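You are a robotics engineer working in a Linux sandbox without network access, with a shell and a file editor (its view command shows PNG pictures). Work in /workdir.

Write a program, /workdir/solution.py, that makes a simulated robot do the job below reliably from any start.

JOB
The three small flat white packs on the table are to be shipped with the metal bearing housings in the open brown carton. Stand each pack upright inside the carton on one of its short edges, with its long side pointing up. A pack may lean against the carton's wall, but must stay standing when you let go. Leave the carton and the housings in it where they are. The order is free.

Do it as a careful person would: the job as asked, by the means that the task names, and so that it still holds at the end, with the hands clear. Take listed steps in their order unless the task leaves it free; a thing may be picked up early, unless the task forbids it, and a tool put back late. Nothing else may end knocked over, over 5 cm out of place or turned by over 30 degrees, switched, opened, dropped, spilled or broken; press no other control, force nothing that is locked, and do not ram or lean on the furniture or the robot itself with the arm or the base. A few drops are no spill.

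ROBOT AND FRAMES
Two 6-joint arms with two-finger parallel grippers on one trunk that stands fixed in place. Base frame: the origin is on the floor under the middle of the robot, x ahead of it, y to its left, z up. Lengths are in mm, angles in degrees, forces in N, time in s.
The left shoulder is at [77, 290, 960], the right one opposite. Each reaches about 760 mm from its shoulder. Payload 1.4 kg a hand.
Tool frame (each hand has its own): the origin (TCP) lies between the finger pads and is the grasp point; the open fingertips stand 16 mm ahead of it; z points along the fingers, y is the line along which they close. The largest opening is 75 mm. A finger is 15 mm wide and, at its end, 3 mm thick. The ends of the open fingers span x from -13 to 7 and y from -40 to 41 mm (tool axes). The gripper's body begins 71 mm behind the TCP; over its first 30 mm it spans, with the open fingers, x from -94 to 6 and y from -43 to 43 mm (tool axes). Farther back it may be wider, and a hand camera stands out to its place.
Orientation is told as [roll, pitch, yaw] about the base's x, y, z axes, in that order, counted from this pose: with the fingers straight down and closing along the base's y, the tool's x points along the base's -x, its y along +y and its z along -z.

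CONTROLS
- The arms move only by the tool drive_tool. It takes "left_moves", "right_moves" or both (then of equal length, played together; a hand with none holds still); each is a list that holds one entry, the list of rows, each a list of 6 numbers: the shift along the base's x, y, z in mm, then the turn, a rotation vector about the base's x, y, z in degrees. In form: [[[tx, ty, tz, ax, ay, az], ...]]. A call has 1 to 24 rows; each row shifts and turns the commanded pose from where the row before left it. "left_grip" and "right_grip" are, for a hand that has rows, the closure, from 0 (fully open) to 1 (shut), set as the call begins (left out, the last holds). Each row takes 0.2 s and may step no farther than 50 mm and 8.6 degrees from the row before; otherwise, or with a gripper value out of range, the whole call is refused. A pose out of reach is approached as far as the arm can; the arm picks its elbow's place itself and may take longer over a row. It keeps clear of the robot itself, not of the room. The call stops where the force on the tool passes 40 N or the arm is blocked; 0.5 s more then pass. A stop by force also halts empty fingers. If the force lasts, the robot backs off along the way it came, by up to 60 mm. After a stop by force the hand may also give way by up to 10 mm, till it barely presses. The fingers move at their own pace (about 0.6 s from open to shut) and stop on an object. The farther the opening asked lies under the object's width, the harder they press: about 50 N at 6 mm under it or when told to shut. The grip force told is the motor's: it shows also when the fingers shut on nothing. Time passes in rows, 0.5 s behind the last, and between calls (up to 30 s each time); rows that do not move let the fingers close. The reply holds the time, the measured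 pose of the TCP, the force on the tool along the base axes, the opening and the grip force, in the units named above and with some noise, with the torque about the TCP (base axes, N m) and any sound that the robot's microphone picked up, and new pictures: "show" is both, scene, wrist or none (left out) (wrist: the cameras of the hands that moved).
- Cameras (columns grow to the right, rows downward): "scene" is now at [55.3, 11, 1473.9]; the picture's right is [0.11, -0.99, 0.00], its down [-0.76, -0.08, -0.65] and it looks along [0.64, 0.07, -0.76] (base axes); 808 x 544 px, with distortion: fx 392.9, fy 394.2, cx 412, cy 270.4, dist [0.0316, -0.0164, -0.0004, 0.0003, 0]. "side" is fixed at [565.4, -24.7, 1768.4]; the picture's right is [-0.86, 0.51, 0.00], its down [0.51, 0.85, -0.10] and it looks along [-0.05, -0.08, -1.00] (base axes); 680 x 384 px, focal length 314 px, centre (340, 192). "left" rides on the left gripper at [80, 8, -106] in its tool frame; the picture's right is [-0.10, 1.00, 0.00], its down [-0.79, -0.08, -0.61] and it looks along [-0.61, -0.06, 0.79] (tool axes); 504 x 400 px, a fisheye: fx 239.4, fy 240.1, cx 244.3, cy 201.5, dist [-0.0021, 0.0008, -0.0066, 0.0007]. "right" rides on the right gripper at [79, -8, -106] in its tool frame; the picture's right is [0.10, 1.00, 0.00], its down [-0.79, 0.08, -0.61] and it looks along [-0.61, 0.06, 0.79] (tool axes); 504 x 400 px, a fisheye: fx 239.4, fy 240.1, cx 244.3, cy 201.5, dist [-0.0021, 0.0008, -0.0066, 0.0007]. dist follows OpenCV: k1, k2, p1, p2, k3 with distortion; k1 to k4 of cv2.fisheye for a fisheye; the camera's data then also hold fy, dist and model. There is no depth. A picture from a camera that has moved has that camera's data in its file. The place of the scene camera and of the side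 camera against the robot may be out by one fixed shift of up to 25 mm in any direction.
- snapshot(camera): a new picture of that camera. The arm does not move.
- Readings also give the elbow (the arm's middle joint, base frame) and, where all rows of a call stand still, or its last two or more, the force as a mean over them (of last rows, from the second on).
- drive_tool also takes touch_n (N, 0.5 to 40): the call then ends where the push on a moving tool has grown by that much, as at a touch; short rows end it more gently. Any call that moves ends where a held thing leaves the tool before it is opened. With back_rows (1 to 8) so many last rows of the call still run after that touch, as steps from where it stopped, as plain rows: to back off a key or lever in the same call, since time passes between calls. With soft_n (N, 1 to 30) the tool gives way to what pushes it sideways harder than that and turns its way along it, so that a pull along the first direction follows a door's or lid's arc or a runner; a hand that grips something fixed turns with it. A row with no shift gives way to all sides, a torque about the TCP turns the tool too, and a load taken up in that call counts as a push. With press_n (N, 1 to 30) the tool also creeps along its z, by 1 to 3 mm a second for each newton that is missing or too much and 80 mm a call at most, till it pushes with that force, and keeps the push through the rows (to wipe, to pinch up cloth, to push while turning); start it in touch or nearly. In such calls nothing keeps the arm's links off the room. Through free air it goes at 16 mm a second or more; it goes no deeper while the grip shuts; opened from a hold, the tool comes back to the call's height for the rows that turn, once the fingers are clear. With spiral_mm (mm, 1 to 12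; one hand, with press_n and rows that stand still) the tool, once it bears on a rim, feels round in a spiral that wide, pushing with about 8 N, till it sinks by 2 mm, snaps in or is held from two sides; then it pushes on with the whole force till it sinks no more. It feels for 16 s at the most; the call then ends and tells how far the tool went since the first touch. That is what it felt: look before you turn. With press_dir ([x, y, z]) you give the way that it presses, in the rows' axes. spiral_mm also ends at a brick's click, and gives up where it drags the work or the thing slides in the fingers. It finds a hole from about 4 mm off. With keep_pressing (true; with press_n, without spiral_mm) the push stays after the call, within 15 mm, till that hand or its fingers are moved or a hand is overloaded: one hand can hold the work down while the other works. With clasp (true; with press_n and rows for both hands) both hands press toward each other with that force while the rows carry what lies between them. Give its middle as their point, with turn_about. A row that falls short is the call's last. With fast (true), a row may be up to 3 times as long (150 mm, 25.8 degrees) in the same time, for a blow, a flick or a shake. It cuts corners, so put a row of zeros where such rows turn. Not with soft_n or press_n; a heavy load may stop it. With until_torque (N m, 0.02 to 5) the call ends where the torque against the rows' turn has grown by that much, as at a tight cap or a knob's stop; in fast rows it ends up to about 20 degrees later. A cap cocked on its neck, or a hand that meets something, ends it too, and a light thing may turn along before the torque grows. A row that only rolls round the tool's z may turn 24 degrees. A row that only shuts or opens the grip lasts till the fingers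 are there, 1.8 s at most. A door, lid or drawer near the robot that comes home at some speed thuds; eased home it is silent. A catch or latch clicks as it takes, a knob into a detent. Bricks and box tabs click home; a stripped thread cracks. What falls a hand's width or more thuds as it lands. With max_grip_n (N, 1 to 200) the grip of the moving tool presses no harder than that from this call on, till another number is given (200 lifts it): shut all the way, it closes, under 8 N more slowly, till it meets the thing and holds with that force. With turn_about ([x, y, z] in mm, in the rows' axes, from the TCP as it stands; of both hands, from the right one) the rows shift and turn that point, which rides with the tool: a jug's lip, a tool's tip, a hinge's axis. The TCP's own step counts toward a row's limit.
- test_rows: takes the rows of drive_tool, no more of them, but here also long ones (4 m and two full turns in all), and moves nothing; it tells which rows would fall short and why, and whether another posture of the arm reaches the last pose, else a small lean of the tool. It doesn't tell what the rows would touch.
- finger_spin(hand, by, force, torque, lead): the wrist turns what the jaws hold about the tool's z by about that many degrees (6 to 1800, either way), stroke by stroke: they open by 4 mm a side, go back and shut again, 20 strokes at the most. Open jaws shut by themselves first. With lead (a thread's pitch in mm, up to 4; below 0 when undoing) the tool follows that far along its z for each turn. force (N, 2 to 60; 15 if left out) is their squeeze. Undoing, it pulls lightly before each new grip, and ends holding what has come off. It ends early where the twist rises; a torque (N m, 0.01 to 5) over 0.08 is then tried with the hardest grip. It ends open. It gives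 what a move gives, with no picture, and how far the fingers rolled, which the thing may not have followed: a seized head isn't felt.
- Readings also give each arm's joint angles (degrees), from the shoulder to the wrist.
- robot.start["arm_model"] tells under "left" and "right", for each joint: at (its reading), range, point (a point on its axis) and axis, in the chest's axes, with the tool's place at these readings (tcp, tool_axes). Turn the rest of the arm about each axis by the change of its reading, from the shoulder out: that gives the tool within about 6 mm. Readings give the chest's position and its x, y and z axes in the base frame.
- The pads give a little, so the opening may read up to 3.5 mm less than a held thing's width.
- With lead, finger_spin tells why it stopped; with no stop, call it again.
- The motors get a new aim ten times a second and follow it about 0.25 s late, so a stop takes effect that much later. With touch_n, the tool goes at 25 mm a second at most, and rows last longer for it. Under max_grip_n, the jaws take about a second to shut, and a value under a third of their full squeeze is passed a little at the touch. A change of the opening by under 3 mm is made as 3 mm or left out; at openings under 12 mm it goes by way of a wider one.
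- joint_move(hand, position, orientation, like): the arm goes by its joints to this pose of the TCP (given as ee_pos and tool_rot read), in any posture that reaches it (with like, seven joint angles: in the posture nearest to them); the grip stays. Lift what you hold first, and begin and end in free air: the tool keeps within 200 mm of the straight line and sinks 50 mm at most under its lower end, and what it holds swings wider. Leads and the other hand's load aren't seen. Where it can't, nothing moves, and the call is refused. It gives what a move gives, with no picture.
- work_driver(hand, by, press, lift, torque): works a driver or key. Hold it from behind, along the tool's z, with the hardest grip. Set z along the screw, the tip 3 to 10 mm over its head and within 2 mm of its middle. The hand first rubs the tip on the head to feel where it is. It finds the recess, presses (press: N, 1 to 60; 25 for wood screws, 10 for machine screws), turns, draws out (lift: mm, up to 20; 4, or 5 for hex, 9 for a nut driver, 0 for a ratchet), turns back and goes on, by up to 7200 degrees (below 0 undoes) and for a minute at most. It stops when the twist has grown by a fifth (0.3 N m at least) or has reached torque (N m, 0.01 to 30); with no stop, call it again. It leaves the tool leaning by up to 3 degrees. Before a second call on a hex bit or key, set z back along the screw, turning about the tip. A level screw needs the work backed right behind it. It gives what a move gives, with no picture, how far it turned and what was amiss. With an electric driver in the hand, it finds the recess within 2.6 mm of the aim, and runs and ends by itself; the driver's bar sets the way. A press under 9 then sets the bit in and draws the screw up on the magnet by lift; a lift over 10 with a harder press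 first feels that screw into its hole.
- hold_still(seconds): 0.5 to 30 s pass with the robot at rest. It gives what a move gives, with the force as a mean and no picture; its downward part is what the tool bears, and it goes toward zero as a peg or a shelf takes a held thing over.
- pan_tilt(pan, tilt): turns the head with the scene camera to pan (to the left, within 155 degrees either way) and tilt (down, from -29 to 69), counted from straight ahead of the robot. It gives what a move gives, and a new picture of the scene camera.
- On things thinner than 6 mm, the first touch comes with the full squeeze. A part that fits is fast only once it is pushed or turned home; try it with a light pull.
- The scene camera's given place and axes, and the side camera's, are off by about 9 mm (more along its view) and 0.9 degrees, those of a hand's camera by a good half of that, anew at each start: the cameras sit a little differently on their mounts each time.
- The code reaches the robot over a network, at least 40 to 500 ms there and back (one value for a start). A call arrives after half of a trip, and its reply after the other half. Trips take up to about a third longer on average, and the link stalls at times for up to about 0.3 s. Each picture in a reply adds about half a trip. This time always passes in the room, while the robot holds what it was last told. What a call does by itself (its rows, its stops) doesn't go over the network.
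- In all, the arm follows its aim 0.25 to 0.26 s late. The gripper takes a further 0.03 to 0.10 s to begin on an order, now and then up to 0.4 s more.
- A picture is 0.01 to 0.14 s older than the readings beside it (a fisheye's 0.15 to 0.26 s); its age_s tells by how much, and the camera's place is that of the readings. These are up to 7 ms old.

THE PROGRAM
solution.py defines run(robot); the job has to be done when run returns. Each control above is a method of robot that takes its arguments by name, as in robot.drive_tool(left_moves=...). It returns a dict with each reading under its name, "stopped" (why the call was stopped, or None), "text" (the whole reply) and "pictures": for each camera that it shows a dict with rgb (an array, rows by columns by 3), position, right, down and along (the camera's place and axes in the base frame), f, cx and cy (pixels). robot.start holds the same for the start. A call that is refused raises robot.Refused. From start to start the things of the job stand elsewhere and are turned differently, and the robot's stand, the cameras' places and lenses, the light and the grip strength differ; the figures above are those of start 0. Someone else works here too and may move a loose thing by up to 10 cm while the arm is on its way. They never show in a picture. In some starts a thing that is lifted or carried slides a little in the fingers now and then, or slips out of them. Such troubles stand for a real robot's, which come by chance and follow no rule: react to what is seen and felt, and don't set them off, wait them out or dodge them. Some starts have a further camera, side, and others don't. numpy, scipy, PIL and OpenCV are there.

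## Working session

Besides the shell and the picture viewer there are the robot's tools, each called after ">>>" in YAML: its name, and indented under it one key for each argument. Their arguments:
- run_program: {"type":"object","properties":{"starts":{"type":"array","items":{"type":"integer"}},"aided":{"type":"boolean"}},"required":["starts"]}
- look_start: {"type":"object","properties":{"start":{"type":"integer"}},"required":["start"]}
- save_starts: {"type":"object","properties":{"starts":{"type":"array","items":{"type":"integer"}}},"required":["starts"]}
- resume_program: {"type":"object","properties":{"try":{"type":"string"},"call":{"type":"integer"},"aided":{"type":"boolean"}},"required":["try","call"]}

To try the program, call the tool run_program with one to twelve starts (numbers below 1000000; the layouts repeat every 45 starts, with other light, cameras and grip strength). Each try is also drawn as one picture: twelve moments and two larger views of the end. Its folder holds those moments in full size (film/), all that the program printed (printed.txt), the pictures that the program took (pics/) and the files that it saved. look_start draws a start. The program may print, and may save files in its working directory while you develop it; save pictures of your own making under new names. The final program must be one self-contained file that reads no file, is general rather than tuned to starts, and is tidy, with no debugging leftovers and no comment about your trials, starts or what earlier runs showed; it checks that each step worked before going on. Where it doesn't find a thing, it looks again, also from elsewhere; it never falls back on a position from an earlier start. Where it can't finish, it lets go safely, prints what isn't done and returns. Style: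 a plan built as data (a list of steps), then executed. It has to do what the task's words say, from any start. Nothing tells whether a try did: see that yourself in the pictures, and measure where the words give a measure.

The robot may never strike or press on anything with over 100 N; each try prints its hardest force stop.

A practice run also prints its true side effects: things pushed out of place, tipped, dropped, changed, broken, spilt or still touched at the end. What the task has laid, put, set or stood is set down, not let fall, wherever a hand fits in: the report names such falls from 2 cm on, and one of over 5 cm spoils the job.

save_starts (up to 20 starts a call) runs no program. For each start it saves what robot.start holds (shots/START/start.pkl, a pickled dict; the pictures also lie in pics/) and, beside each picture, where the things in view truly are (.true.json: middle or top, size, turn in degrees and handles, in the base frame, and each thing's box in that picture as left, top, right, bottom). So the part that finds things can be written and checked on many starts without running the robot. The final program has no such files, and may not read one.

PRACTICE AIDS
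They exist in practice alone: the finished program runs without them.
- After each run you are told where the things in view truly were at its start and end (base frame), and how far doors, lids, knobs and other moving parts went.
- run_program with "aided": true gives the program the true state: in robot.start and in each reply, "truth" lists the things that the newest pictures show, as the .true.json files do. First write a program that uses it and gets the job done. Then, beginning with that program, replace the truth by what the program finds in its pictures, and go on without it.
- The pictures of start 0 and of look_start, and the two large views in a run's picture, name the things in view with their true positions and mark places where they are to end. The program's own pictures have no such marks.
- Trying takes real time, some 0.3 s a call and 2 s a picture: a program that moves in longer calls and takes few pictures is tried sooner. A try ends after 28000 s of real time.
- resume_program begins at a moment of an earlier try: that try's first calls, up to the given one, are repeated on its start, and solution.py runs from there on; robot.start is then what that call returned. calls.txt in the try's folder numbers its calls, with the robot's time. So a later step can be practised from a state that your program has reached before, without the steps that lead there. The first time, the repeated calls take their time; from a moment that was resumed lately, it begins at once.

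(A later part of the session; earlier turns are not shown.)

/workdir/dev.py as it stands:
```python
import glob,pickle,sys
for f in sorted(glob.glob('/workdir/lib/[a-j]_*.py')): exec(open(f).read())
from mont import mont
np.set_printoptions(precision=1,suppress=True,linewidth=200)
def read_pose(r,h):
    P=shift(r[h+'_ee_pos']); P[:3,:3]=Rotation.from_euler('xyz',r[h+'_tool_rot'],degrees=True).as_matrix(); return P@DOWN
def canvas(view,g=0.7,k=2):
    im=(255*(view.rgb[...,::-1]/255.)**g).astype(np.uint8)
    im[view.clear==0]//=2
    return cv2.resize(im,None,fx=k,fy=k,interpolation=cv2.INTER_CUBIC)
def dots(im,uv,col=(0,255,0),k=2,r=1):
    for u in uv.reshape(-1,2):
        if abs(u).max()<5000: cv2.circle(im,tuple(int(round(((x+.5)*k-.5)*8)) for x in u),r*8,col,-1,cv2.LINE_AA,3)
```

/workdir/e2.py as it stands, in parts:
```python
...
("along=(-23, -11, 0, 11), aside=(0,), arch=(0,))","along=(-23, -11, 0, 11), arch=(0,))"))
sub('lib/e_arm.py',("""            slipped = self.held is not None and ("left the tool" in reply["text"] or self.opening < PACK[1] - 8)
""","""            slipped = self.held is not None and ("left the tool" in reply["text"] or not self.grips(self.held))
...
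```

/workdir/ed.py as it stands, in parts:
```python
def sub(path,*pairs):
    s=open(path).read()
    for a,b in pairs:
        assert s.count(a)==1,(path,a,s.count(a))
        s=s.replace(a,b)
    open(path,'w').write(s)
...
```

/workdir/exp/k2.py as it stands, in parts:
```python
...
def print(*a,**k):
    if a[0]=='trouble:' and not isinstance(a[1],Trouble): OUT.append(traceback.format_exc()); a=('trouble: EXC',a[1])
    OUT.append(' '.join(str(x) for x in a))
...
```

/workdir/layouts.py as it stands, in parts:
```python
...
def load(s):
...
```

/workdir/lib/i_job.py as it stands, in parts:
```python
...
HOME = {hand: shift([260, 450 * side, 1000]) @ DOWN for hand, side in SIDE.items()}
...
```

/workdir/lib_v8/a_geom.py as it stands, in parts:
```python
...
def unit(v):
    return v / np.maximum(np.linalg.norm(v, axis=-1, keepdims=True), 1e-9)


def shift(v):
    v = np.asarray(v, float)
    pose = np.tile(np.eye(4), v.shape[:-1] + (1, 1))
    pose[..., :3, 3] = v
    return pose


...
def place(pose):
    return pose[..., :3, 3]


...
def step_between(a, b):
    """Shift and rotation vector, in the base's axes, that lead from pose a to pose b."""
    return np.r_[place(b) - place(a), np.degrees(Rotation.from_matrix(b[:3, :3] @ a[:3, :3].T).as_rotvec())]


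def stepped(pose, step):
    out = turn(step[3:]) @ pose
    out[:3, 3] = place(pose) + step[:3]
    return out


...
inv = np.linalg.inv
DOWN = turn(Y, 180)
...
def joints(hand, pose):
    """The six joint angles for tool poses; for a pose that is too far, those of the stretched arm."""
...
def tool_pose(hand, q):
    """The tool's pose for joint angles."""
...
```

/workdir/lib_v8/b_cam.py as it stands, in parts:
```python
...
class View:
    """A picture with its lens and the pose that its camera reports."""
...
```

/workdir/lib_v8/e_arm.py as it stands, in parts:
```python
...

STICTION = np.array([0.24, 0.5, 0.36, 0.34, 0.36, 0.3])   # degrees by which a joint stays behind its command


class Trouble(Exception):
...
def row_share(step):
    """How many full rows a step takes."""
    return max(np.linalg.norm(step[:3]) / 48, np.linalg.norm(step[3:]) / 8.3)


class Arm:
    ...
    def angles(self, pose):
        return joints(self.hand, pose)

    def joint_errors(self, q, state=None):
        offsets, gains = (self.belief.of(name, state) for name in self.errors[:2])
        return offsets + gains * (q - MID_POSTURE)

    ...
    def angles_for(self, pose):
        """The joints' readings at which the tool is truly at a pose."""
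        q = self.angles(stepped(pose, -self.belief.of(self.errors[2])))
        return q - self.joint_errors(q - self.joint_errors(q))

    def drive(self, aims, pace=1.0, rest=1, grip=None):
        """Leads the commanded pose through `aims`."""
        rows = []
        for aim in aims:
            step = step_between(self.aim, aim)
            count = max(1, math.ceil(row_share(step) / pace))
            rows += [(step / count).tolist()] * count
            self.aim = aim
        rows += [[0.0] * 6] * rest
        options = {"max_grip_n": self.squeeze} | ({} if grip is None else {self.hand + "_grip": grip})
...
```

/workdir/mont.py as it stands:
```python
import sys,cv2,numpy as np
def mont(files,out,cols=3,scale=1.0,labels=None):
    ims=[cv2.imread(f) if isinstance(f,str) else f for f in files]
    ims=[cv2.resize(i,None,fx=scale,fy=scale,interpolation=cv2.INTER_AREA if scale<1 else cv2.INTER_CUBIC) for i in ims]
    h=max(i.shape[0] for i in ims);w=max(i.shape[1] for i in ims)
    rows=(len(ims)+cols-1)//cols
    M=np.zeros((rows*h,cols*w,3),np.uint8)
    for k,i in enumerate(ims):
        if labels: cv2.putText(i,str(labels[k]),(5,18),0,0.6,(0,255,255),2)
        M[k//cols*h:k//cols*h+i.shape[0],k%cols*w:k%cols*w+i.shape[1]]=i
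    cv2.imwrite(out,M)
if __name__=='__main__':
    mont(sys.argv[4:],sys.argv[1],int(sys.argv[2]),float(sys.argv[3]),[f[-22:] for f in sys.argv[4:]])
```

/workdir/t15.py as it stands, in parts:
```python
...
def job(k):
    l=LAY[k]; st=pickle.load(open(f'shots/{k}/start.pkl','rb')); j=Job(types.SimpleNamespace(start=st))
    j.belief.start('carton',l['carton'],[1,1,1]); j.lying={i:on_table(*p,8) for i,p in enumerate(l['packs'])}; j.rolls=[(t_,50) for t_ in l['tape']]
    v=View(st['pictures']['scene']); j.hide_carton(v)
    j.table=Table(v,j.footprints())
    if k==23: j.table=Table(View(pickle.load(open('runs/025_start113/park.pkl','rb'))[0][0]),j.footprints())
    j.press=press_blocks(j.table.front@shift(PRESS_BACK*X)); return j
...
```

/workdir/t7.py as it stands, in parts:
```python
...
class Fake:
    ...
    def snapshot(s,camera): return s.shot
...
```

View /workdir/v/a.png

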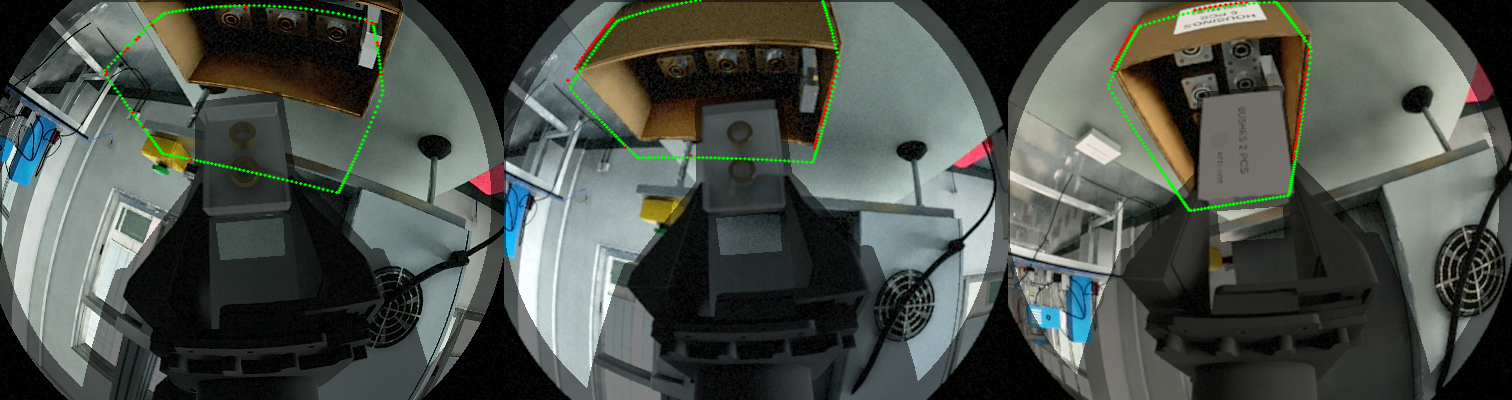

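```bash
cd /workdir && grep -n -B7 "does not see the carton" runs/037_start141/log.txt | cut -c1-170; python - <<'E'
from dev import *
for f,k in (('037_start141',32),('037_start148',51),('037_start97',57)):
    L=pickle.load(open(f'runs/{f}/log.pkl','rb'))
    for i in range(k-2,k+5):
        e=L[i]; v=View(e['pic']); print(f,i,e['pic'].get('age_s'),step_between(v.pose,e['cam']))
E
grep -n "" runs/037_start141/calls.txt | sed -n '160,200p' | cut -c1-150
```

```text
72-  [30] carton 0.92  [653.3   3.4 -90.2] swing 45.8 pinch [-17.1   0.    4.5] est(c) [-36.8 -85.1 174.9] true-est [-1.   3.3 -0.9] tilt 14 (was 46; )
73-    pivot #177 n3 off [-8.6  2.8 -2.3] F [ 3.3 -2.3 -0.5] w 49.8
74-  [31] carton 0.93  [653.2   3.5 -90.2] swing -36.0 pinch [-20.7  -1.    3. ] est(c) [ -39.  -101.6  155. ] true-est [-0.6  0.9  0. ] tilt 90 (was -37; 0.93)
75-#183 t259.9 stand the pack in the carton left cost=44.5 wall=1.0 along=24.0 tip=-18.0 lean=22.0 rest=11.0 drop=35.0 arch=10.0 slope=0.0 inward=14.0 hand=left
76-  [32] carton 0.00  [653.2   3.5 -90.2] swing -36.0 pinch [-24.7  -1.    3. ] est(c) [-37.  -46.2 162.1] true-est [ 3.2 23.4 59.9] tilt 84
77-  [32] carton 0.00 (20,) [653.2   3.5 -90.2] swing -36.0 pinch [-24.7  -1.    3. ] est(c) [-37.  -46.2 162.1] true-est [ 3.2 23.4 59.9] tilt 84
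78-  [32] carton 0.00 (50,) [653.2   3.5 -90.2] swing -36.0 pinch [-24.7  -1.    3. ] est(c) [-37.  -46.2 162.1] true-est [ 3.2 23.4 59.9] tilt 84
79:trouble: the left hand does not see the carton where it was
037_start141 30 0.173 [  1.2 -15.6  -1.9  -1.2  -3.5  -3.8]
037_start141 31 0.172 [  0.9 -15.1  -3.   -0.9  -3.7  -3.8]
037_start141 32 0.183 [  2.  -17.4  -4.8  -0.4  -4.   -3.8]
037_start141 33 0.173 [ -2.  -16.8   0.2  -0.6  -3.9  -3.6]
037_start141 34 0.189 [  8.2 -17.2  -0.6  -0.9  -3.8  -3.9]
037_start141 35 0.178 [  1.1 -15.6  -0.4  -1.   -2.8  -3.6]
037_start141 36 0.172 [  2.  -14.   -1.1  -0.9  -2.9  -3.4]
037_start148 49 0.202 [ -1.8 -26.    3.   -3.5  -4.3   5.1]
037_start148 50 0.223 [ -2.  -26.5   2.   -3.4  -4.3   4.8]
037_start148 51 0.221 [ -3.2 -29.   -0.   -2.   -4.3   5.1]
037_start148 52 0.2 [ -4.4 -29.1   7.   -3.5  -3.    4.6]
037_start148 53 0.208 [-12.1 -15.9   2.2  -4.6  -5.    4.5]
037_start148 54 0.191 [ -3.3 -26.7   1.2  -1.9  -4.3   4.8]
037_start148 55 0.204 [ -3.5 -26.2  -1.1  -1.1  -4.5   4.8]
037_start97 55 0.172 [ 0.  -6.9  4.2 -0.7 -1.5  1.7]
037_start97 56 0.181 [ 0.6 -4.9  4.6 -0.6 -1.5  1.8]
037_start97 57 0.176 [ 0.9 -7.8  2.9 -0.2 -1.8  1.8]
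037_start97 58 0.187 [-0.9 -5.7  1.6 -1.1 -0.3  1.6]
037_start97 59 0.157 [-1.2 -5.9  5.  -0.6 -1.   1.5]
037_start97 60 0.169 [-0.8 -9.7  5.2 -0.7 -2.1  1.9]
037_start97 61 0.168 [ -0.9 -11.3   3.1  -0.1  -1.9   1.7]
160:160 231.9 s drive_tool
161:161 232.9 s drive_tool
162:162 233.0 s snapshot
163:163 234.3 s drive_tool
164:164 235.3 s drive_tool
165:165 235.3 s snapshot
166:166 236.8 s drive_tool
167:167 240.2 s drive_tool
168:168 241.4 s drive_tool
169:169 244.6 s drive_tool
170:170 245.6 s drive_tool
171:171 245.6 s snapshot
172:172 248.1 s drive_tool
173:173 249.4 s drive_tool
174:174 251.0 s drive_tool
175:175 252.0 s drive_tool
176:176 253.0 s drive_tool
177:177 254.0 s drive_tool
178:178 255.6 s drive_tool
179:179 256.6 s drive_tool
180:180 257.5 s drive_tool
181:181 258.5 s drive_tool
182:182 259.9 s drive_tool
183:183 260.0 s snapshot
184:184 262.3 s drive_tool
185:185 263.3 s drive_tool
186:186 263.4 s snapshot
187:187 266.0 s drive_tool
188:188 267.0 s drive_tool
189:189 268.0 s drive_tool
190:190 268.1 s snapshot
191:191 274.0 s drive_tool
192:192 276.0 s drive_tool
193:193 276.3 s snapshot
194:194 285.2 s drive_tool
195:195 286.0 s drive_tool
196:196 286.1 s snapshot
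197:197 288.2 s drive_tool
198:198 289.6 s drive_tool
199:199 290.5 s drive_tool
200:200 291.7 s drive_tool
```

```bash
cd /workdir && sed -n '183,188p' runs/037_start141/calls.txt; cat > solution.py <<'E'
import time
def run(robot):
    r=robot.start
    def show(r):
        p=r['pictures'].get('left') if r.get('pictures') else None
        print(r['time_s'],r['left_ee_pos'],r['left_joint angles'],p and p['age_s'],[t['centre'] for t in r.get('truth') or [] if t['name']=='blister pack' and t['centre'][2]>850])
    show(r); print(r['text'][-400:])
    for i in range(4):
        show(robot.snapshot(camera='left'))
    time.sleep(0.5); show(robot.snapshot(camera='left'))
E
```

```text
183 260.0 s snapshot
184 262.3 s drive_tool
185 263.3 s drive_tool
186 263.4 s snapshot
187 266.0 s drive_tool
188 267.0 s drive_tool
```

>>> resume_program:
  try: "037_start141"
  call: 185
  aided: true

```text
start 141: the program crashed; ended at 263 s after 1 calls; force stops 0; side effects: blister is still touched; picture: runs/038_start141/film.png
truly, at the start (base frame, mm): blister pack middle [473.0, -140.0, 758.0], turned 63.0 degrees; housing carton top [642.0, 24.0, 753.0], turned 92.0 degrees; blister pack middle [659.0, 265.0, 758.0], turned -154.0 degrees; blister pack middle [510.0, 219.0, 758.0], turned 3.0 degrees; roll of hazard tape middle [478.0, 375.0, 774.0], turned -90.0 degrees; bearing in the bearing housing middle [609.0, 87.0, 776.0], slid to 0.0 (shut 0.0, open 7.0); bearing housing middle [609.0, 87.0, 763.0], turned 91.0 degrees; bearing in the bearing housing middle [615.0, 19.0, 776.0], slid to 0.0 (shut 0.0, open 7.0); bearing housing middle [615.0, 19.0, 763.0], turned 92.0 degrees; open carton middle [642.0, 24.0, 806.0], turned 92.0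 degrees
truly, at the end (base frame, mm): blister pack middle [589.0, -12.0, 788.0], turned -140.0 degrees; housing carton top [646.0, 24.0, 753.0], turned 92.0 degrees; blister pack middle [621.0, 57.0, 969.0], turned 99.0 degrees; blister pack middle [652.0, 125.0, 788.0], turned -140.0 degrees; open carton middle [646.0, 24.0, 806.0], turned 92.0 degrees; bearing in the bearing housing middle [613.0, 87.0, 776.0], slid to 0.0 (shut 0.0, open 7.0); bearing in the bearing housing middle [619.0, 20.0, 776.0], slid to 0.0 (shut 0.0, open 7.0); bearing in the bearing housing middle [672.0, 88.0, 776.0], slid to 0.0 (shut 0.0, open 7.0); bearing in the bearing housing middle [673.0, 28.0, 776.0], slid to 0.0 (shut 0.0, open 7.0); bearing housing middle [613.0, 87.0, 763.0], turned 91.0 degrees; bearing housing middle [619.0, 20.0, 763.0], turned 92.0 degrees; bearing housing middle [672.0, 88.0, 763.0], turned 93.0 degrees; bearing housing middle [673.0, 28.0, 763.0], turned 92.0 degrees; bearing in the bearing housing middle [621.0, -40.0, 776.0], slid to 0.0 (shut 0.0, open 7.0); bearing in the bearing housing middle [673.0, -44.0, 776.0], slid to 0.0 (shut 0.0, open 7.0); bearing housing middle [621.0, -40.0, 763.0], turned 91.0 degrees
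truly, parts that move: bearing in the bearing housing slides from 0 (shut) to 7 (open) mm: 0 at the start, 0 to 0 on the way, 0 at the end
263.3 [605.7, 76.2, 933.5] [18.0, 64.1, 0.0, 21.5, 62.5, 81.6, 27.3] None [[622.0, 57.0, 975.0]]
ontact_force: [1.3, -0.7, 0.3]
right_moment: [-0.02, 0.01, 0.0]
right_gripper_width: 74.8
right_finger_force: 0.0
right_joint angles: [-31.3, 1.9, 0.0, 98.6, 78.5, 88.8, -23.2]
right_elbow: [85.0, -315.0, 1224.0]
left joints allow a turn about the tool's z of: [0.0, -90.0]
chest position: [-0.1, 0.1, 960.1]
chest axes: [[1.0, 0.0, 0.0], [0.0, 1.0, 0.0], [0.0, 0.0, 1.0]]
head pan, tilt: [6.9, 52.8]
Traceback (most recent call last):
  File "solution.py", line 9, in run
    show(robot.snapshot(camera='left'))
    ~~~~^^^^^^^^^^^^^^^^^^^^^^^^^^^^^^^
  File "solution.py", line 6, in show
    print(r['time_s'],r['left_ee_pos'],r['left_joint angles'],p and p['age_s'],[t['centre'] for t in r.get('truth') or [] if t['name']=='blister pack' and t['centre'][2]>850])
          ~^^^^^^^^^^
KeyError: 'time_s'
```

```bash
cd /workdir && cat > solution.py <<'E'
import time
def run(robot):
    r=robot.start
    def show(r):
        p=r['pictures'].get('left') if r.get('pictures') else None
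        print(r.get('time_s'),r.get('left_ee_pos'),r.get('left_joint angles'),r.get('left_contact_force'),p and (p['age_s'],p['position']),[t['centre'] for t in r.get('truth') or [] if t['name']=='blister pack' and t['centre'][2]>850])
    show(r); print(r['text'][:300])
    for i in range(3):
        show(robot.snapshot(camera='left'))
    time.sleep(0.5); show(robot.snapshot(camera='left'))
    show(robot.hold_still(seconds=1)); show(robot.snapshot(camera='left'))
E
```

```text
(no output)
```

>>> resume_program:
  try: "037_start141"
  call: 185
  aided: true

```text
start 141: the program ran to its end; ended at 266 s after 6 calls; force stops 0; side effects: blister is still touched; picture: runs/039_start141/film.png
truly, at the start (base frame, mm): blister pack middle [473.0, -140.0, 758.0], turned 63.0 degrees; housing carton top [642.0, 24.0, 753.0], turned 92.0 degrees; blister pack middle [659.0, 265.0, 758.0], turned -154.0 degrees; blister pack middle [510.0, 219.0, 758.0], turned 3.0 degrees; roll of hazard tape middle [478.0, 375.0, 774.0], turned -90.0 degrees; bearing in the bearing housing middle [609.0, 87.0, 776.0], slid to 0.0 (shut 0.0, open 7.0); bearing housing middle [609.0, 87.0, 763.0], turned 91.0 degrees; bearing in the bearing housing middle [615.0, 19.0, 776.0], slid to 0.0 (shut 0.0, open 7.0); bearing housing middle [615.0, 19.0, 763.0], turned 92.0 degrees; open carton middle [642.0, 24.0, 806.0], turned 92.0 degrees
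truly, at the end (base frame, mm): housing carton top [646.0, 24.0, 753.0], turned 92.0 degrees; blister pack middle [591.0, 69.0, 912.0], turned 74.0 degrees; blister pack middle [652.0, 125.0, 788.0], turned -140.0 degrees; bearing in the bearing housing middle [613.0, 87.0, 776.0], slid to 0.0 (shut 0.0, open 7.0); open carton middle [646.0, 24.0, 806.0], turned 92.0 degrees; bearing in the bearing housing middle [619.0, 20.0, 776.0], slid to 0.0 (shut 0.0, open 7.0); bearing housing middle [613.0, 87.0, 763.0], turned 91.0 degrees; bearing in the bearing housing middle [672.0, 88.0, 776.0], slid to 0.0 (shut 0.0, open 7.0); bearing housing middle [619.0, 20.0, 763.0], turned 92.0 degrees; bearing in the bearing housing middle [673.0, 28.0, 776.0], slid to 0.0 (shut 0.0, open 7.0); bearing housing middle [672.0, 88.0, 763.0], turned 93.0 degrees; bearing housing middle [673.0, 28.0, 763.0], turned 92.0 degrees; bearing in the bearing housing middle [621.0, -40.0, 776.0], slid to 0.0 (shut 0.0, open 7.0); bearing housing middle [621.0, -40.0, 763.0], turned 91.0 degrees; bearing in the bearing housing middle [673.0, -44.0, 776.0], slid to 0.0 (shut 0.0, open 7.0); bearing housing middle [673.0, -44.0, 763.0], turned 89.0 degrees
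truly, parts that move: bearing in the bearing housing slides from 0 (shut) to 7 (open) mm: 0 at the start, 0 to 0 on the way, 0 at the end
263.3 [605.7, 76.2, 933.5] [18.0, 64.1, 0.0, 21.5, 62.5, 81.6, 27.3] [8.6, -2.0, -0.8] None [[622.0, 59.0, 980.0]]
time_s: 263.3
left_ee_pos: [605.7, 76.2, 933.5]
left_tool_rot: [-22.8, -24.4, 11.8]
left_contact_force: [8.6, -2.0, -0.8]
left_moment: [0.05, 0.06, -0.07]
left_gripper_width: 49.8
left_finger_force: 5.2
left_joint angles: [18.0, 64.1, 0.0, 21.5, 62.5, 81.6, 27.3]
left_elbow: [305.0, 220.0, 1075.1]
r
None None None None (0.173, array([487.3, 100. , 987.1])) [[622.0, 59.0, 978.0]]
None None None None (0.179, array([487.6,  99.9, 987. ])) [[620.0, 60.0, 972.0]]
None None None None (0.165, array([487.6,  99.9, 986.9])) [[618.0, 60.0, 968.0]]
None None None None (0.183, array([487.9,  99.5, 987. ])) [[608.0, 64.0, 944.0]]
265.9 [606.2, 75.6, 931.7] [18.0, 64.1, 0.0, 22.0, 62.0, 81.6, 27.3] [7.3, -2.3, 0.6] None [[591.0, 69.0, 912.0]]
None None None None (0.169, array([487.5,  99.9, 985.5])) [[591.0, 69.0, 912.0]]
```

```bash
cd /workdir && cat > solution.py <<'E'
import time
def run(robot):
    r=robot.start
    def show(r):
        print(r.get('time_s'),r.get('left_ee_pos'),r.get('left_tool_rot'),r.get('left_joint angles'),r.get('left_contact_force'),[t['centre'] for t in r.get('truth') or [] if t['name']=='blister pack' and t['centre'][2]>850])
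    show(r); print([l for l in r['text'].split('\n') if not l.startswith(('left_','right_','chest','head'))])
    for i in range(6):
        show(robot.hold_still(seconds=0.5))
E
ls runs/037_start141; ls runs/037_start141/film | head -3; python - <<'E'
from dev import *
r={'left_ee_pos':[605.7, 76.2, 933.5],'left_tool_rot':[-22.8, -24.4, 11.8]}
print(joints('left',read_pose(r,'left')))
E
```

```text
calls.txt
film
film.png
log.pkl
log.txt
pics
printed.txt
solution.py
00_0s.png
01_21s.png
02_39s.png
[18.  63.7 22.3 62.1 81.5 27.2]
```

>>> resume_program:
  try: "037_start141"
  call: 184
  aided: true

```text
start 141: the program ran to its end; ended at 269 s after 6 calls; force stops 0; side effects: blister is still touched; picture: runs/040_start141/film.png
truly, at the start (base frame, mm): blister pack middle [473.0, -140.0, 758.0], turned 63.0 degrees; housing carton top [642.0, 24.0, 753.0], turned 92.0 degrees; blister pack middle [659.0, 265.0, 758.0], turned -154.0 degrees; blister pack middle [510.0, 219.0, 758.0], turned 3.0 degrees; roll of hazard tape middle [478.0, 375.0, 774.0], turned -90.0 degrees; bearing in the bearing housing middle [609.0, 87.0, 776.0], slid to 0.0 (shut 0.0, open 7.0); bearing housing middle [609.0, 87.0, 763.0], turned 91.0 degrees; bearing in the bearing housing middle [615.0, 19.0, 776.0], slid to 0.0 (shut 0.0, open 7.0); bearing housing middle [615.0, 19.0, 763.0], turned 92.0 degrees; open carton middle [642.0, 24.0, 806.0], turned 92.0 degrees
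truly, at the end (base frame, mm): blister pack middle [589.0, -12.0, 788.0], turned -140.0 degrees; housing carton top [646.0, 24.0, 753.0], turned 92.0 degrees; blister pack middle [597.0, 65.0, 896.0], turned 76.0 degrees; blister pack middle [652.0, 125.0, 788.0], turned -140.0 degrees; bearing in the bearing housing middle [613.0, 87.0, 776.0], slid to 0.0 (shut 0.0, open 7.0); open carton middle [646.0, 24.0, 806.0], turned 92.0 degrees; bearing in the bearing housing middle [619.0, 20.0, 776.0], slid to 0.0 (shut 0.0, open 7.0); bearing housing middle [613.0, 87.0, 763.0], turned 91.0 degrees; bearing in the bearing housing middle [672.0, 88.0, 776.0], slid to 0.0 (shut 0.0, open 7.0); bearing housing middle [619.0, 20.0, 763.0], turned 92.0 degrees; bearing in the bearing housing middle [673.0, 28.0, 776.0], slid to 0.0 (shut 0.0, open 7.0); bearing housing middle [672.0, 88.0, 763.0], turned 93.0 degrees; bearing housing middle [673.0, 28.0, 763.0], turned 92.0 degrees; bearing in the bearing housing middle [621.0, -40.0, 776.0], slid to 0.0 (shut 0.0, open 7.0); bearing housing middle [621.0, -40.0, 763.0], turned 91.0 degrees; bearing in the bearing housing middle [673.0, -44.0, 776.0], slid to 0.0 (shut 0.0, open 7.0)
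truly, parts that move: bearing in the bearing housing slides from 0 (shut) to 7 (open) mm: 0 at the start, 0 to 0 on the way, 0 at the end
262.3 [601.7, 79.5, 922.4] [-21.7, -22.3, 11.3] [17.7, 67.4, 0.0, 16.6, 66.4, 81.2, 27.0] [-1.8, 0.5, -1.4] [[615.0, 61.0, 947.0]]
['time_s: 262.3', "left joints allow a turn about the tool's z of: [0.0, -90.0]"]
263.4 [606.2, 78.0, 919.8] [-22.1, -23.0, 11.4] [17.8, 68.4, 0.0, 15.6, 65.7, 81.2, 27.0] [3.1, -2.1, -2.5] [[621.0, 59.0, 949.0]]
264.5 [606.6, 77.9, 920.2] [-22.2, -23.1, 11.4] [17.8, 68.4, 0.0, 15.5, 65.6, 81.2, 27.0] [3.7, -2.3, -2.8] [[602.0, 63.0, 904.0]]
265.6 [605.8, 78.1, 917.9] [-22.0, -22.8, 11.3] [17.7, 68.4, 0.0, 16.0, 65.6, 81.2, 27.0] [3.1, -1.0, -1.7] [[597.0, 65.0, 895.0]]
266.6 [605.8, 78.2, 917.9] [-22.0, -22.8, 11.4] [17.7, 68.3, 0.0, 16.0, 65.5, 81.2, 27.0] [2.8, -1.6, -2.2] [[597.0, 65.0, 895.0]]
267.7 [605.8, 78.2, 918.0] [-22.0, -22.8, 11.4] [17.7, 68.3, 0.0, 16.0, 65.5, 81.2, 27.0] [2.7, -1.6, -2.2] [[597.0, 65.0, 895.0]]
268.8 [605.8, 78.2, 918.0] [-22.0, -22.8, 11.4] [17.7, 68.3, 0.0, 16.0, 65.5, 81.2, 27.0] [3.1, -0.7, -1.6] [[597.0, 65.0, 896.0]]
```

```bash
cd /workdir && cat lib/a_geom.py > solution.py && cat >> solution.py <<'E'
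np.set_printoptions(precision=0,suppress=True,linewidth=200)
def run(robot):
    S={}
    def show(r,tag=''):
        P=shift(r['left_ee_pos']); P[:3,:3]=Rotation.from_euler('xyz',r['left_tool_rot'],degrees=True).as_matrix(); P=P@DOWN
        t=[t['centre'] for t in r.get('truth') or [] if t['name']=='blister pack' and t['centre'][2]>850]
        if t and 'h' not in S: S['h']=place(inv(P)@shift(t[0]))
        q=r['left_joint angles']
        return f"{tag} q3 {q[3]:.0f} {np.array(t[0])-place(P@shift(S['h'])) if t else None}"+(' STOP' if r['stopped'] else '')+(' OOR' if 'out of reach' in r['text'] else '')
    u=unit(np.array([545,-222,0.]))
    def mv(d,n=1,rest=0): return robot.drive_tool(left_moves=[[[*(np.array(d)/n),0,0,0]]*n+[[0]*6]*rest])
    mv(-60*u+30*Z,3); robot.hold_still(seconds=4); print(show(robot.hold_still(seconds=.5),'ref'))
    mv(30*u-10*Z,3)
    for i in range(9):
        print(show(mv(4*u),f'out{i}'),show(robot.hold_still(seconds=.5)),show(robot.hold_still(seconds=1)))
    for i in range(5):
        print(show(mv(-5*u),f'in{i}'),show(robot.hold_still(seconds=.5)),show(robot.hold_still(seconds=1)))
    for k in range(5):
        print(show(mv(-80*u,2),'back'),show(mv(85*u,2),'fast'),show(robot.hold_still(seconds=.5)),show(robot.hold_still(seconds=1)))
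E
```

```text
(no output)
```

>>> resume_program:
  try: "037_start141"
  call: 184
  aided: true

```text
start 141: the program ran to its end; ended at 342 s after 66 calls; force stops 0; side effects: blister is still touched; picture: runs/041_start141/film.png
truly, at the start (base frame, mm): blister pack middle [473.0, -140.0, 758.0], turned 63.0 degrees; housing carton top [642.0, 24.0, 753.0], turned 92.0 degrees; blister pack middle [659.0, 265.0, 758.0], turned -154.0 degrees; blister pack middle [510.0, 219.0, 758.0], turned 3.0 degrees; roll of hazard tape middle [478.0, 375.0, 774.0], turned -90.0 degrees; bearing in the bearing housing middle [609.0, 87.0, 776.0], slid to 0.0 (shut 0.0, open 7.0); bearing housing middle [609.0, 87.0, 763.0], turned 91.0 degrees; bearing in the bearing housing middle [615.0, 19.0, 776.0], slid to 0.0 (shut 0.0, open 7.0); bearing housing middle [615.0, 19.0, 763.0], turned 92.0 degrees; open carton middle [642.0, 24.0, 806.0], turned 92.0 degrees
truly, at the end (base frame, mm): housing carton top [646.0, 24.0, 753.0], turned 92.0 degrees; blister pack middle [584.0, 70.0, 903.0], turned 71.0 degrees; blister pack middle [652.0, 125.0, 788.0], turned -13.0 degrees; open carton middle [646.0, 24.0, 806.0], turned 92.0 degrees; bearing in the bearing housing middle [619.0, 20.0, 776.0], slid to 0.0 (shut 0.0, open 7.0); bearing in the bearing housing middle [672.0, 88.0, 776.0], slid to 0.0 (shut 0.0, open 7.0); bearing housing middle [619.0, 20.0, 763.0], turned 92.0 degrees; bearing in the bearing housing middle [673.0, 28.0, 776.0], slid to 0.0 (shut 0.0, open 7.0); bearing housing middle [672.0, 88.0, 763.0], turned 93.0 degrees; bearing housing middle [673.0, 28.0, 763.0], turned 92.0 degrees; bearing in the bearing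 housing middle [621.0, -40.0, 776.0], slid to 0.0 (shut 0.0, open 7.0); bearing housing middle [621.0, -40.0, 763.0], turned 91.0 degrees; bearing in the bearing housing middle [673.0, -44.0, 776.0], slid to 0.0 (shut 0.0, open 7.0); bearing housing middle [673.0, -44.0, 763.0], turned 89.0 degrees; roll of hazard tape middle [478.0, 375.0, 774.0], turned -90.0 degrees; servo press left start button middle [865.0, -162.0, 960.0], slid to -0.0 (shut 0.0, open 5.0)
truly, parts that move: bearing in the bearing housing slides from 0 (shut) to 7 (open) mm: 0 at the start, 0 to 0 on the way, 0 at the end; servo press left start button slides from 0 (shut) to 5 (open) mm: -0 at the start, -0 to -0 on the way, -0 at the end
ref q3 62 [0. 0. 0.]
out0 q3 43 [-0.  2. -1.]  q3 43 [-0.  2. -1.]  q3 43 [-1.  2. -1.]
out1 q3 39 [ 0.  2. -1.]  q3 39 [ 0.  2. -2.]  q3 39 [ 0.  2. -2.]
out2 q3 36 [-1.  2. -2.]  q3 36 [-1.  2. -2.]  q3 36 [-1.  2. -2.]
out3 q3 31 [-0.  2.  3.]  q3 30 [-3.  3. -3.]  q3 30 [-4.  3. -3.]
out4 q3 22 [ 5.  0. 13.]  q3 21 [-1.  3.  6.]  q3 21 [-9.  5. -7.]
out5 q3 18 [-9.  6. -7.]  q3 18 [-9.  6. -7.]  q3 18 [-9.  6. -7.]
out6 q3 18 [-9.  6. -7.] OOR  q3 18 [-9.  6. -7.]  q3 18 [-9.  6. -7.]
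out7 q3 19 [-7.  5. -5.] OOR  q3 19 [-7.  5. -5.]  q3 19 [-7.  5. -5.]
out8 q3 18 [ -7.   4. -13.] OOR  q3 17 [-1.  3. -3.]  q3 17 [-1.  3. -4.]
in0 q3 29 [-13.   7. -13.]  q3 31 [-4.  4. -3.]  q3 31 [-4.  4. -3.]
in1 q3 36 [ -8.   4. -14.]  q3 36 [-2.  3. -2.]  q3 36 [-3.  3. -2.]
in2 q3 41 [-3.  3. -5.]  q3 42 [-1.  2. -2.]  q3 42 [-1.  2. -2.]
in3 q3 46 [ 0.  2. -2.]  q3 46 [ 0.  2. -2.]  q3 46 [ 0.  2. -2.]
in4 q3 48 [ 0.  1. -3.]  q3 48 [ 0.  2. -1.]  q3 48 [ 0.  2. -1.]
back q3 84 [-5.  1. -8.] fast q3 44 [10.  1. 16.]  q3 44 [ 1.  3. -1.]  q3 44 [ 1.  3. -1.]
back q3 82 [-11.   4. -16.] fast q3 40 [11. -1. 15.]  q3 39 [ 1.  2. -6.]  q3 39 [ 2.  2. -6.]
back q3 81 [-16.   5. -29.] fast q3 37 [14. -4.  9.]  q3 34 [  3.  -0. -12.]  q3 35 [  1.  -1. -12.]
back q3 79 [-19.   3. -40.] fast q3 31 [14. -3.  5.]  q3 29 [13. -3.  6.]  q3 30 [  0.   1. -13.]
back q3 77 [-17.   6. -44.] fast q3 24 [ 3. -1. -9.]  q3 24 [12. -3. 25.]  q3 23 [ -7.   3. -12.]
```

```bash
cd /workdir && cat lib/a_geom.py > solution.py && cat >> solution.py <<'E'
np.set_printoptions(precision=0,suppress=True,linewidth=200)
def run(robot):
    def pose(r):
        P=shift(r['left_ee_pos']); P[:3,:3]=Rotation.from_euler('xyz',r['left_tool_rot'],degrees=True).as_matrix(); return P@DOWN
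    def err(r):
        t=[t['centre'] for t in r.get('truth') or [] if t['name']=='blister pack' and t['centre'][2]>860]
        return np.array(t[0])-place(pose(r)@shift(35*Z)) if t else np.full(3,np.nan)
    S={'aim':None}
    def go(q,v,tag=None):
        q0=joints('left',S['aim']); n=max(1,math.ceil(abs(q-q0).max()/v)); rows=[]
        while True:
            way=tool_pose('left',np.linspace(q0,q,n+1)); way[0]=S['aim']; rows=[step_between(a,b) for a,b in zip(way,way[1:])]
            if max(max(np.linalg.norm(r[:3])/49,np.linalg.norm(r[3:])/8.5) for r in rows)<1: break
            n+=1
        rows=[r.tolist() for r in rows]+[[0]*6]
        for i in range(0,len(rows),24): r=robot.drive_tool(left_moves=[rows[i:i+24]])
        S['aim']=way[-1]
        a=err(r); b=err(robot.hold_still(seconds=.5)); r2=robot.hold_still(seconds=2); c=err(r2)
        if tag: print(f"{tag} {abs(q-q0).max()/n:.1f}/row q3 {r2['left_joint angles'][3]:.0f}",a-c,b-c,'OOR' if 'out of reach' in r['text'] else '')
    r=robot.drive_tool(left_moves=[[[-15,6,20,0,0,0]]*4]); r=robot.hold_still(seconds=3)
    r=robot.joint_move(hand='left',position=r['left_ee_pos'],orientation=r['left_tool_rot'],like=r['left_joint angles']); S['aim']=pose(r)
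    def Q(q3,q1=18,up=0):
        q2=52-(q3-30)*0.52-up; return np.array([q1,q2,q3,150-q2-q3,85,20.])
    go(Q(90),4)
    for v in (12,6,3):
        go(Q(50),v,'out 90-50'); go(Q(90),v,'in 50-90')
    for v in (12,6,3,1.5):
        go(Q(32),v,'out 90-32'); go(Q(90),v,'in 32-90')
    for v in (12,3):
        go(Q(90,-10),v,'q1'); go(Q(90),v,'q1 back'); go(Q(90,18,18),v,'up'); go(Q(90),v,'down')
    go(Q(40),3)
    for v in (8,2):
        go(Q(32),v,'out 40-32'); go(Q(40),v,'in 32-40')
    go(Q(32),2); go(Q(32,18,8),4,'up at 32'); go(Q(32),4,'down at 32')
E
```

```text
(no output)
```

>>> resume_program:
  try: "037_start141"
  call: 184
  aided: true

```text
start 141: the program ran to its end; ended at 466 s after 98 calls; force stops 0; side effects: blister is still touched; picture: runs/042_start141/film.png
truly, at the start (base frame, mm): blister pack middle [473.0, -140.0, 758.0], turned 63.0 degrees; housing carton top [642.0, 24.0, 753.0], turned 92.0 degrees; blister pack middle [659.0, 265.0, 758.0], turned -154.0 degrees; blister pack middle [510.0, 219.0, 758.0], turned 3.0 degrees; roll of hazard tape middle [478.0, 375.0, 774.0], turned -90.0 degrees; bearing in the bearing housing middle [609.0, 87.0, 776.0], slid to 0.0 (shut 0.0, open 7.0); bearing housing middle [609.0, 87.0, 763.0], turned 91.0 degrees; bearing in the bearing housing middle [615.0, 19.0, 776.0], slid to 0.0 (shut 0.0, open 7.0); bearing housing middle [615.0, 19.0, 763.0], turned 92.0 degrees; open carton middle [642.0, 24.0, 806.0], turned 92.0 degrees
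truly, at the end (base frame, mm): housing carton top [646.0, 24.0, 753.0], turned 92.0 degrees; blister pack middle [559.0, 92.0, 962.0], turned 92.0 degrees; blister pack middle [652.0, 125.0, 788.0], turned -140.0 degrees; open carton middle [646.0, 24.0, 806.0], turned 92.0 degrees; bearing in the bearing housing middle [619.0, 20.0, 776.0], slid to 0.0 (shut 0.0, open 7.0); bearing in the bearing housing middle [672.0, 88.0, 776.0], slid to 0.0 (shut 0.0, open 7.0); bearing housing middle [619.0, 20.0, 763.0], turned 92.0 degrees; bearing in the bearing housing middle [673.0, 28.0, 776.0], slid to 0.0 (shut 0.0, open 7.0); bearing housing middle [672.0, 88.0, 763.0], turned 93.0 degrees; bearing in the bearing housing middle [621.0, -40.0, 776.0], slid to 0.0 (shut 0.0, open 7.0); bearing housing middle [673.0, 28.0, 763.0], turned 92.0 degrees; bearing housing middle [621.0, -40.0, 763.0], turned 91.0 degrees; bearing in the bearing housing middle [673.0, -44.0, 776.0], slid to 0.0 (shut 0.0, open 7.0); bearing housing middle [673.0, -44.0, 763.0], turned 89.0 degrees; roll of hazard tape middle [478.0, 375.0, 774.0], turned -90.0 degrees; servo press left start button middle [865.0, -162.0, 960.0], slid to -0.0 (shut 0.0, open 5.0)
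truly, parts that move: bearing in the bearing housing slides from 0 (shut) to 7 (open) mm: 0 at the start, 0 to 0 on the way, 0 at the end; servo press left start button slides from 0 (shut) to 5 (open) mm: -0 at the start, -0 to -0 on the way, -0 at the end
out 90-50 10.0/row q3 49 [0. 0. 1.] [0. 0. 1.] 
in 50-90 10.0/row q3 89 [ 1.  0. -0.] [ 1.  0. -0.] 
out 90-50 5.7/row q3 50 [ 0. -0.  0.] [0. 0. 0.] 
in 50-90 5.7/row q3 89 [ 1.  0. -0.] [1. 0. 0.] 
out 90-50 2.9/row q3 50 [0. 0. 0.] [0. 0. 0.] 
in 50-90 2.9/row q3 89 [-0.  0.  0.] [-0.  0.  0.] 
out 90-32 11.6/row q3 32 [15. -5. 32.] [-0.  0. -0.] 
in 32-90 11.6/row q3 91 [-21.   8. -23.] [ 0. -0. -1.] 
out 90-32 5.8/row q3 31 [ 7. -2. 13.] [-0. -0. -0.] 
in 32-90 5.8/row q3 90 [0. 0. 0.] [0. 0. 0.] 
out 90-32 2.9/row q3 32 [-0. -1. -0.] [-0. -1. -0.] 
in 32-90 2.9/row q3 90 [-0.  0. -0.] [-0. -0. -0.] 
out 90-32 1.5/row q3 33 [ 0. -1.  0.] [0. 0. 0.] 
in 32-90 1.5/row q3 90 [1. 0. 0.] [1. 0. 0.] 
q1 5.6/row q3 90 [-0.  0.  0.] [-0.  0.  0.] 
q1 back 5.6/row q3 90 [-1.  0.  0.] [-1. -0.  0.] 
up 6.0/row q3 90 [0. 1. 0.] [ 0. -0.  0.] 
down 6.0/row q3 90 [-0.  0. -0.] [ 0.  0. -0.] 
q1 2.8/row q3 90 [0. 0. 0.] [0. 0. 0.] 
q1 back 2.8/row q3 91 [0. 0. 0.] [0. 0. 0.] 
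up 2.6/row q3 90 [ 0. -0.  0.] [ 0. -0.  0.] 
down 3.0/row q3 90 [-0.  0. -0.] [-0. -0. -0.] 
out 40-32 8.0/row q3 31 [ 3. -2.  5.] [-0.  0. -0.] 
in 32-40 8.0/row q3 41 [-6.  2. -8.] [0. 0. 0.] 
out 40-32 2.0/row q3 31 [ 0.  0. -0.] [ 0.  0. -0.] 
in 32-40 2.0/row q3 40 [ 0.  0. -0.] [0. 0. 0.] 
up at 32 2.7/row q3 32 [0. 0. 0.] [0. 0. 0.] 
down at 32 2.7/row q3 31 [ 0.  0. -0.] [0. 0. 0.]
```

```bash
cd /workdir && python - <<'E'
from ed import *
sub('lib/e_arm.py',
('''        return q - self.joint_errors(q - self.joint_errors(q))

    def drive(self, aims, pace=1.0, rest=1, grip=None):
        """Leads the commanded pose through `aims`."""
        rows = []
        for aim in aims:
            step = step_between(self.aim, aim)
            count = max(1, math.ceil(row_share(step) / pace))
            rows += [(step / count).tolist()] * count
            self.aim = aim
''','''        q = q - self.joint_errors(q - self.joint_errors(q))
        return q + max(LEAST_ELBOW - q[2], 0) * np.array([0, -0.49, 1, -0.51, 0, 0])

    def rows_to(self, aim, pace):
        """Rows from the commanded pose to another. A nearly stretched arm strays unless its elbow turns slowly."""
        step, shares = step_between(self.aim, aim), np.linspace(0, 1, 41)
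        elbow = self.angles(np.array([stepped(self.aim, share * step) for share in shares]))[:, 2]
        haste = abs(np.diff(elbow)) / np.maximum((elbow[1:] - LEAST_ELBOW) / 4, 1.5)
        spent = np.r_[0, np.cumsum(np.maximum(haste, row_share(step) / pace / 40) + 1e-9)]
        ends = np.interp(np.linspace(0, spent[-1], math.ceil(spent[-1]) + 1), spent, shares)
        return np.outer(np.diff(ends), step).tolist()

    def drive(self, aims, pace=1.0, rest=1, grip=None):
        """Leads the commanded pose through `aims`."""
        rows = []
        for aim in aims:
            rows += self.rows_to(aim, pace)
            self.aim = aim
'''),
('''# degrees by which a joint stays behind its command
''','''# degrees by which a joint stays behind its command
LEAST_ELBOW = 25.0                       # the elbow's reading is kept above this, well short of the stretched arm
'''))
E
python - <<'E'
from t15 import *
j=job(13); a=j.arms['left']
a.aim=tool_pose('left',[18,52,31,67,85,20]); b=shift([-60,20,0])@a.aim
R=np.array(a.rows_to(b,0.5)); print(np.linalg.norm(R[:,:3],axis=1)); print(a.rows_to(a.aim,1)); a.aim=HOME['left']; print(np.array(a.rows_to(shift([100,0,0])@a.aim,1)))
t=time.time(); [a.rows_to(b,1) for _ in range(20)]; print((time.time()-t)/20)
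E
```

```text
[ 1.5  2.2  3.1  4.4  6.5  9.7 14.5 21.3]
[[0.0, 0.0, 0.0, 0.0, 0.0, 0.0]]
[[34.9  0.   0.   0.   0.   0. ]
 [34.9  0.   0.   0.   0.   0. ]
 [30.2  0.   0.   0.   0.   0. ]]
0.0011851787567138672
```

```bash
cd /workdir && grep -n "" runs/037_start148/log.txt | sed -n '376,900p' | grep -v "\] carton" | sed -E 's/est\(c\) //; s/true-est/e/; s/ +/ /g; s/\[ /[/g; s/the //g; s/\.0( |$)/\1/g; s/([0-9])\.[0-9]?([] ])/\1\2/g; s/ (cost|tip|lean|arch|slope|inward|drop|rest)=[-0-9]+//g' | cut -c1-120 | head -60
```

```text
376:trouble: no pack is seen standing where it was put
381: stray 3 n4 tilt 89 up 1 [78 -57 37] e [-3 -1 0] tilt 90
385: stray 4 n4 tilt 89 up 1 [78 -57 37] e [-3 -1 0] tilt 90
386:#769 t1403 survey table
388:#771 t1411 check that pack stands wall=1 along=-34 hand=right out=2 found=1 checked=1
390: standing 0.76 0 [34 -57 38 ] e [40 -2 0 ] tilt 90
392: standing 0.77 0 [34 -57 38 ] e [40 -2 0 ] tilt 90
394: standing 0.71 0 [34 -57 38 ] e [40 -2 0 ] tilt 90
395: stray 5 n3 tilt 89 up 80 [21 -55 37] e [-10 -2 -9] tilt 90
396:trouble: no pack is seen standing where it was put
398: travel #784 n3 off [-1 -1 -6] F [3 2 3] w 75.1
402: stray 3 n4 tilt 81 up 84 [8 -53 31] e [2 -4 -3] tilt 90
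405: travel #799 n3 off [-0 -3 -8 ] F [-2 -1 0] w 75.1
407: stray 3 n4 tilt 83 up 86 [15 -53 32] e [-4 -4 -4] tilt 90
408:#800 t1461 survey table
410: fishing left None
411: fishing right None
412: nudge left [28 -0 0] None
413: nudge right [28 -0 0] None
414: nudge left [0 28 0] None
415: nudge right [0 28 0] None
416: nudge left [-0 -28 0] None
417: nudge right [-0 -28 0] None
418: fishing left None
419: fishing right None
420: nudge left [28 -0 0] None
421: nudge right [28 -0 0] None
422: nudge left [0 28 0] None
423: nudge right [0 28 0] None
424: nudge left [-0 -28 0] None
425: nudge right [-0 -28 0] None
426: fishing left None
427: fishing right None
428: nudge left [28 -0 0] None
429: nudge right [28 -0 0] None
430: nudge left [0 28 0] None
431: nudge right [0 28 0] None
432: nudge left [-0 -28 0] None
433: nudge right [-0 -28 0] None
434:#802 t1469 check that pack stands wall=0 along=43 hand=left out=-1 found=1 checked=1
436: standing 0.94 [0 44 -0] [-97 43 38 ] e [-4 -0 0 ] tilt 90
437:#805 t1503 check that pack stands left
439: standing 0.74 0 [78 -57 38 ] e [-3 -2 0 ] tilt 90
441: standing 0.99 [1 -73 2] [78 -57 38 ] e [-3 -2 0 ] tilt 90
446: stray 3 n4 tilt 81 up 84 [8 -53 32] e [2 -4 -4] tilt 90
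450: stray 4 n4 tilt 83 up 86 [16 -53 34] e [-6 -4 -6] tilt 90
451:#831 t1553 survey table
453: fishing left None
454: fishing right None
455: nudge left [28 -0 0 ] None
456: nudge right [28 -0 0 ] None
457: nudge left [0 28 0 ] yaw=0 tilt=24 ahead=6 aside=-15
458: nudge right [0 28 0 ] None
459:#833 t1562 draw fallen pack into open left
460: nudge #839 n3 off [-1 -0 0] F [7 -2 -0] w 0
465: stray 5 n4 tilt 88 up 89 [8 -55 29] e [2 -2 -1] tilt 90
469: stray 5 n4 tilt 88 up 88 [9 -55 28] e [1 -2 -0] tilt 90
470:#859 t1624 check that pack stands wall=0 along=44 hand=left out=-0 found=1 checked=1
472: standing 0.99 [0 44 -0] [-97 44 38] e [-4 -0 0 ] tilt 90
473:#863 t1635 check that pack stands left
```

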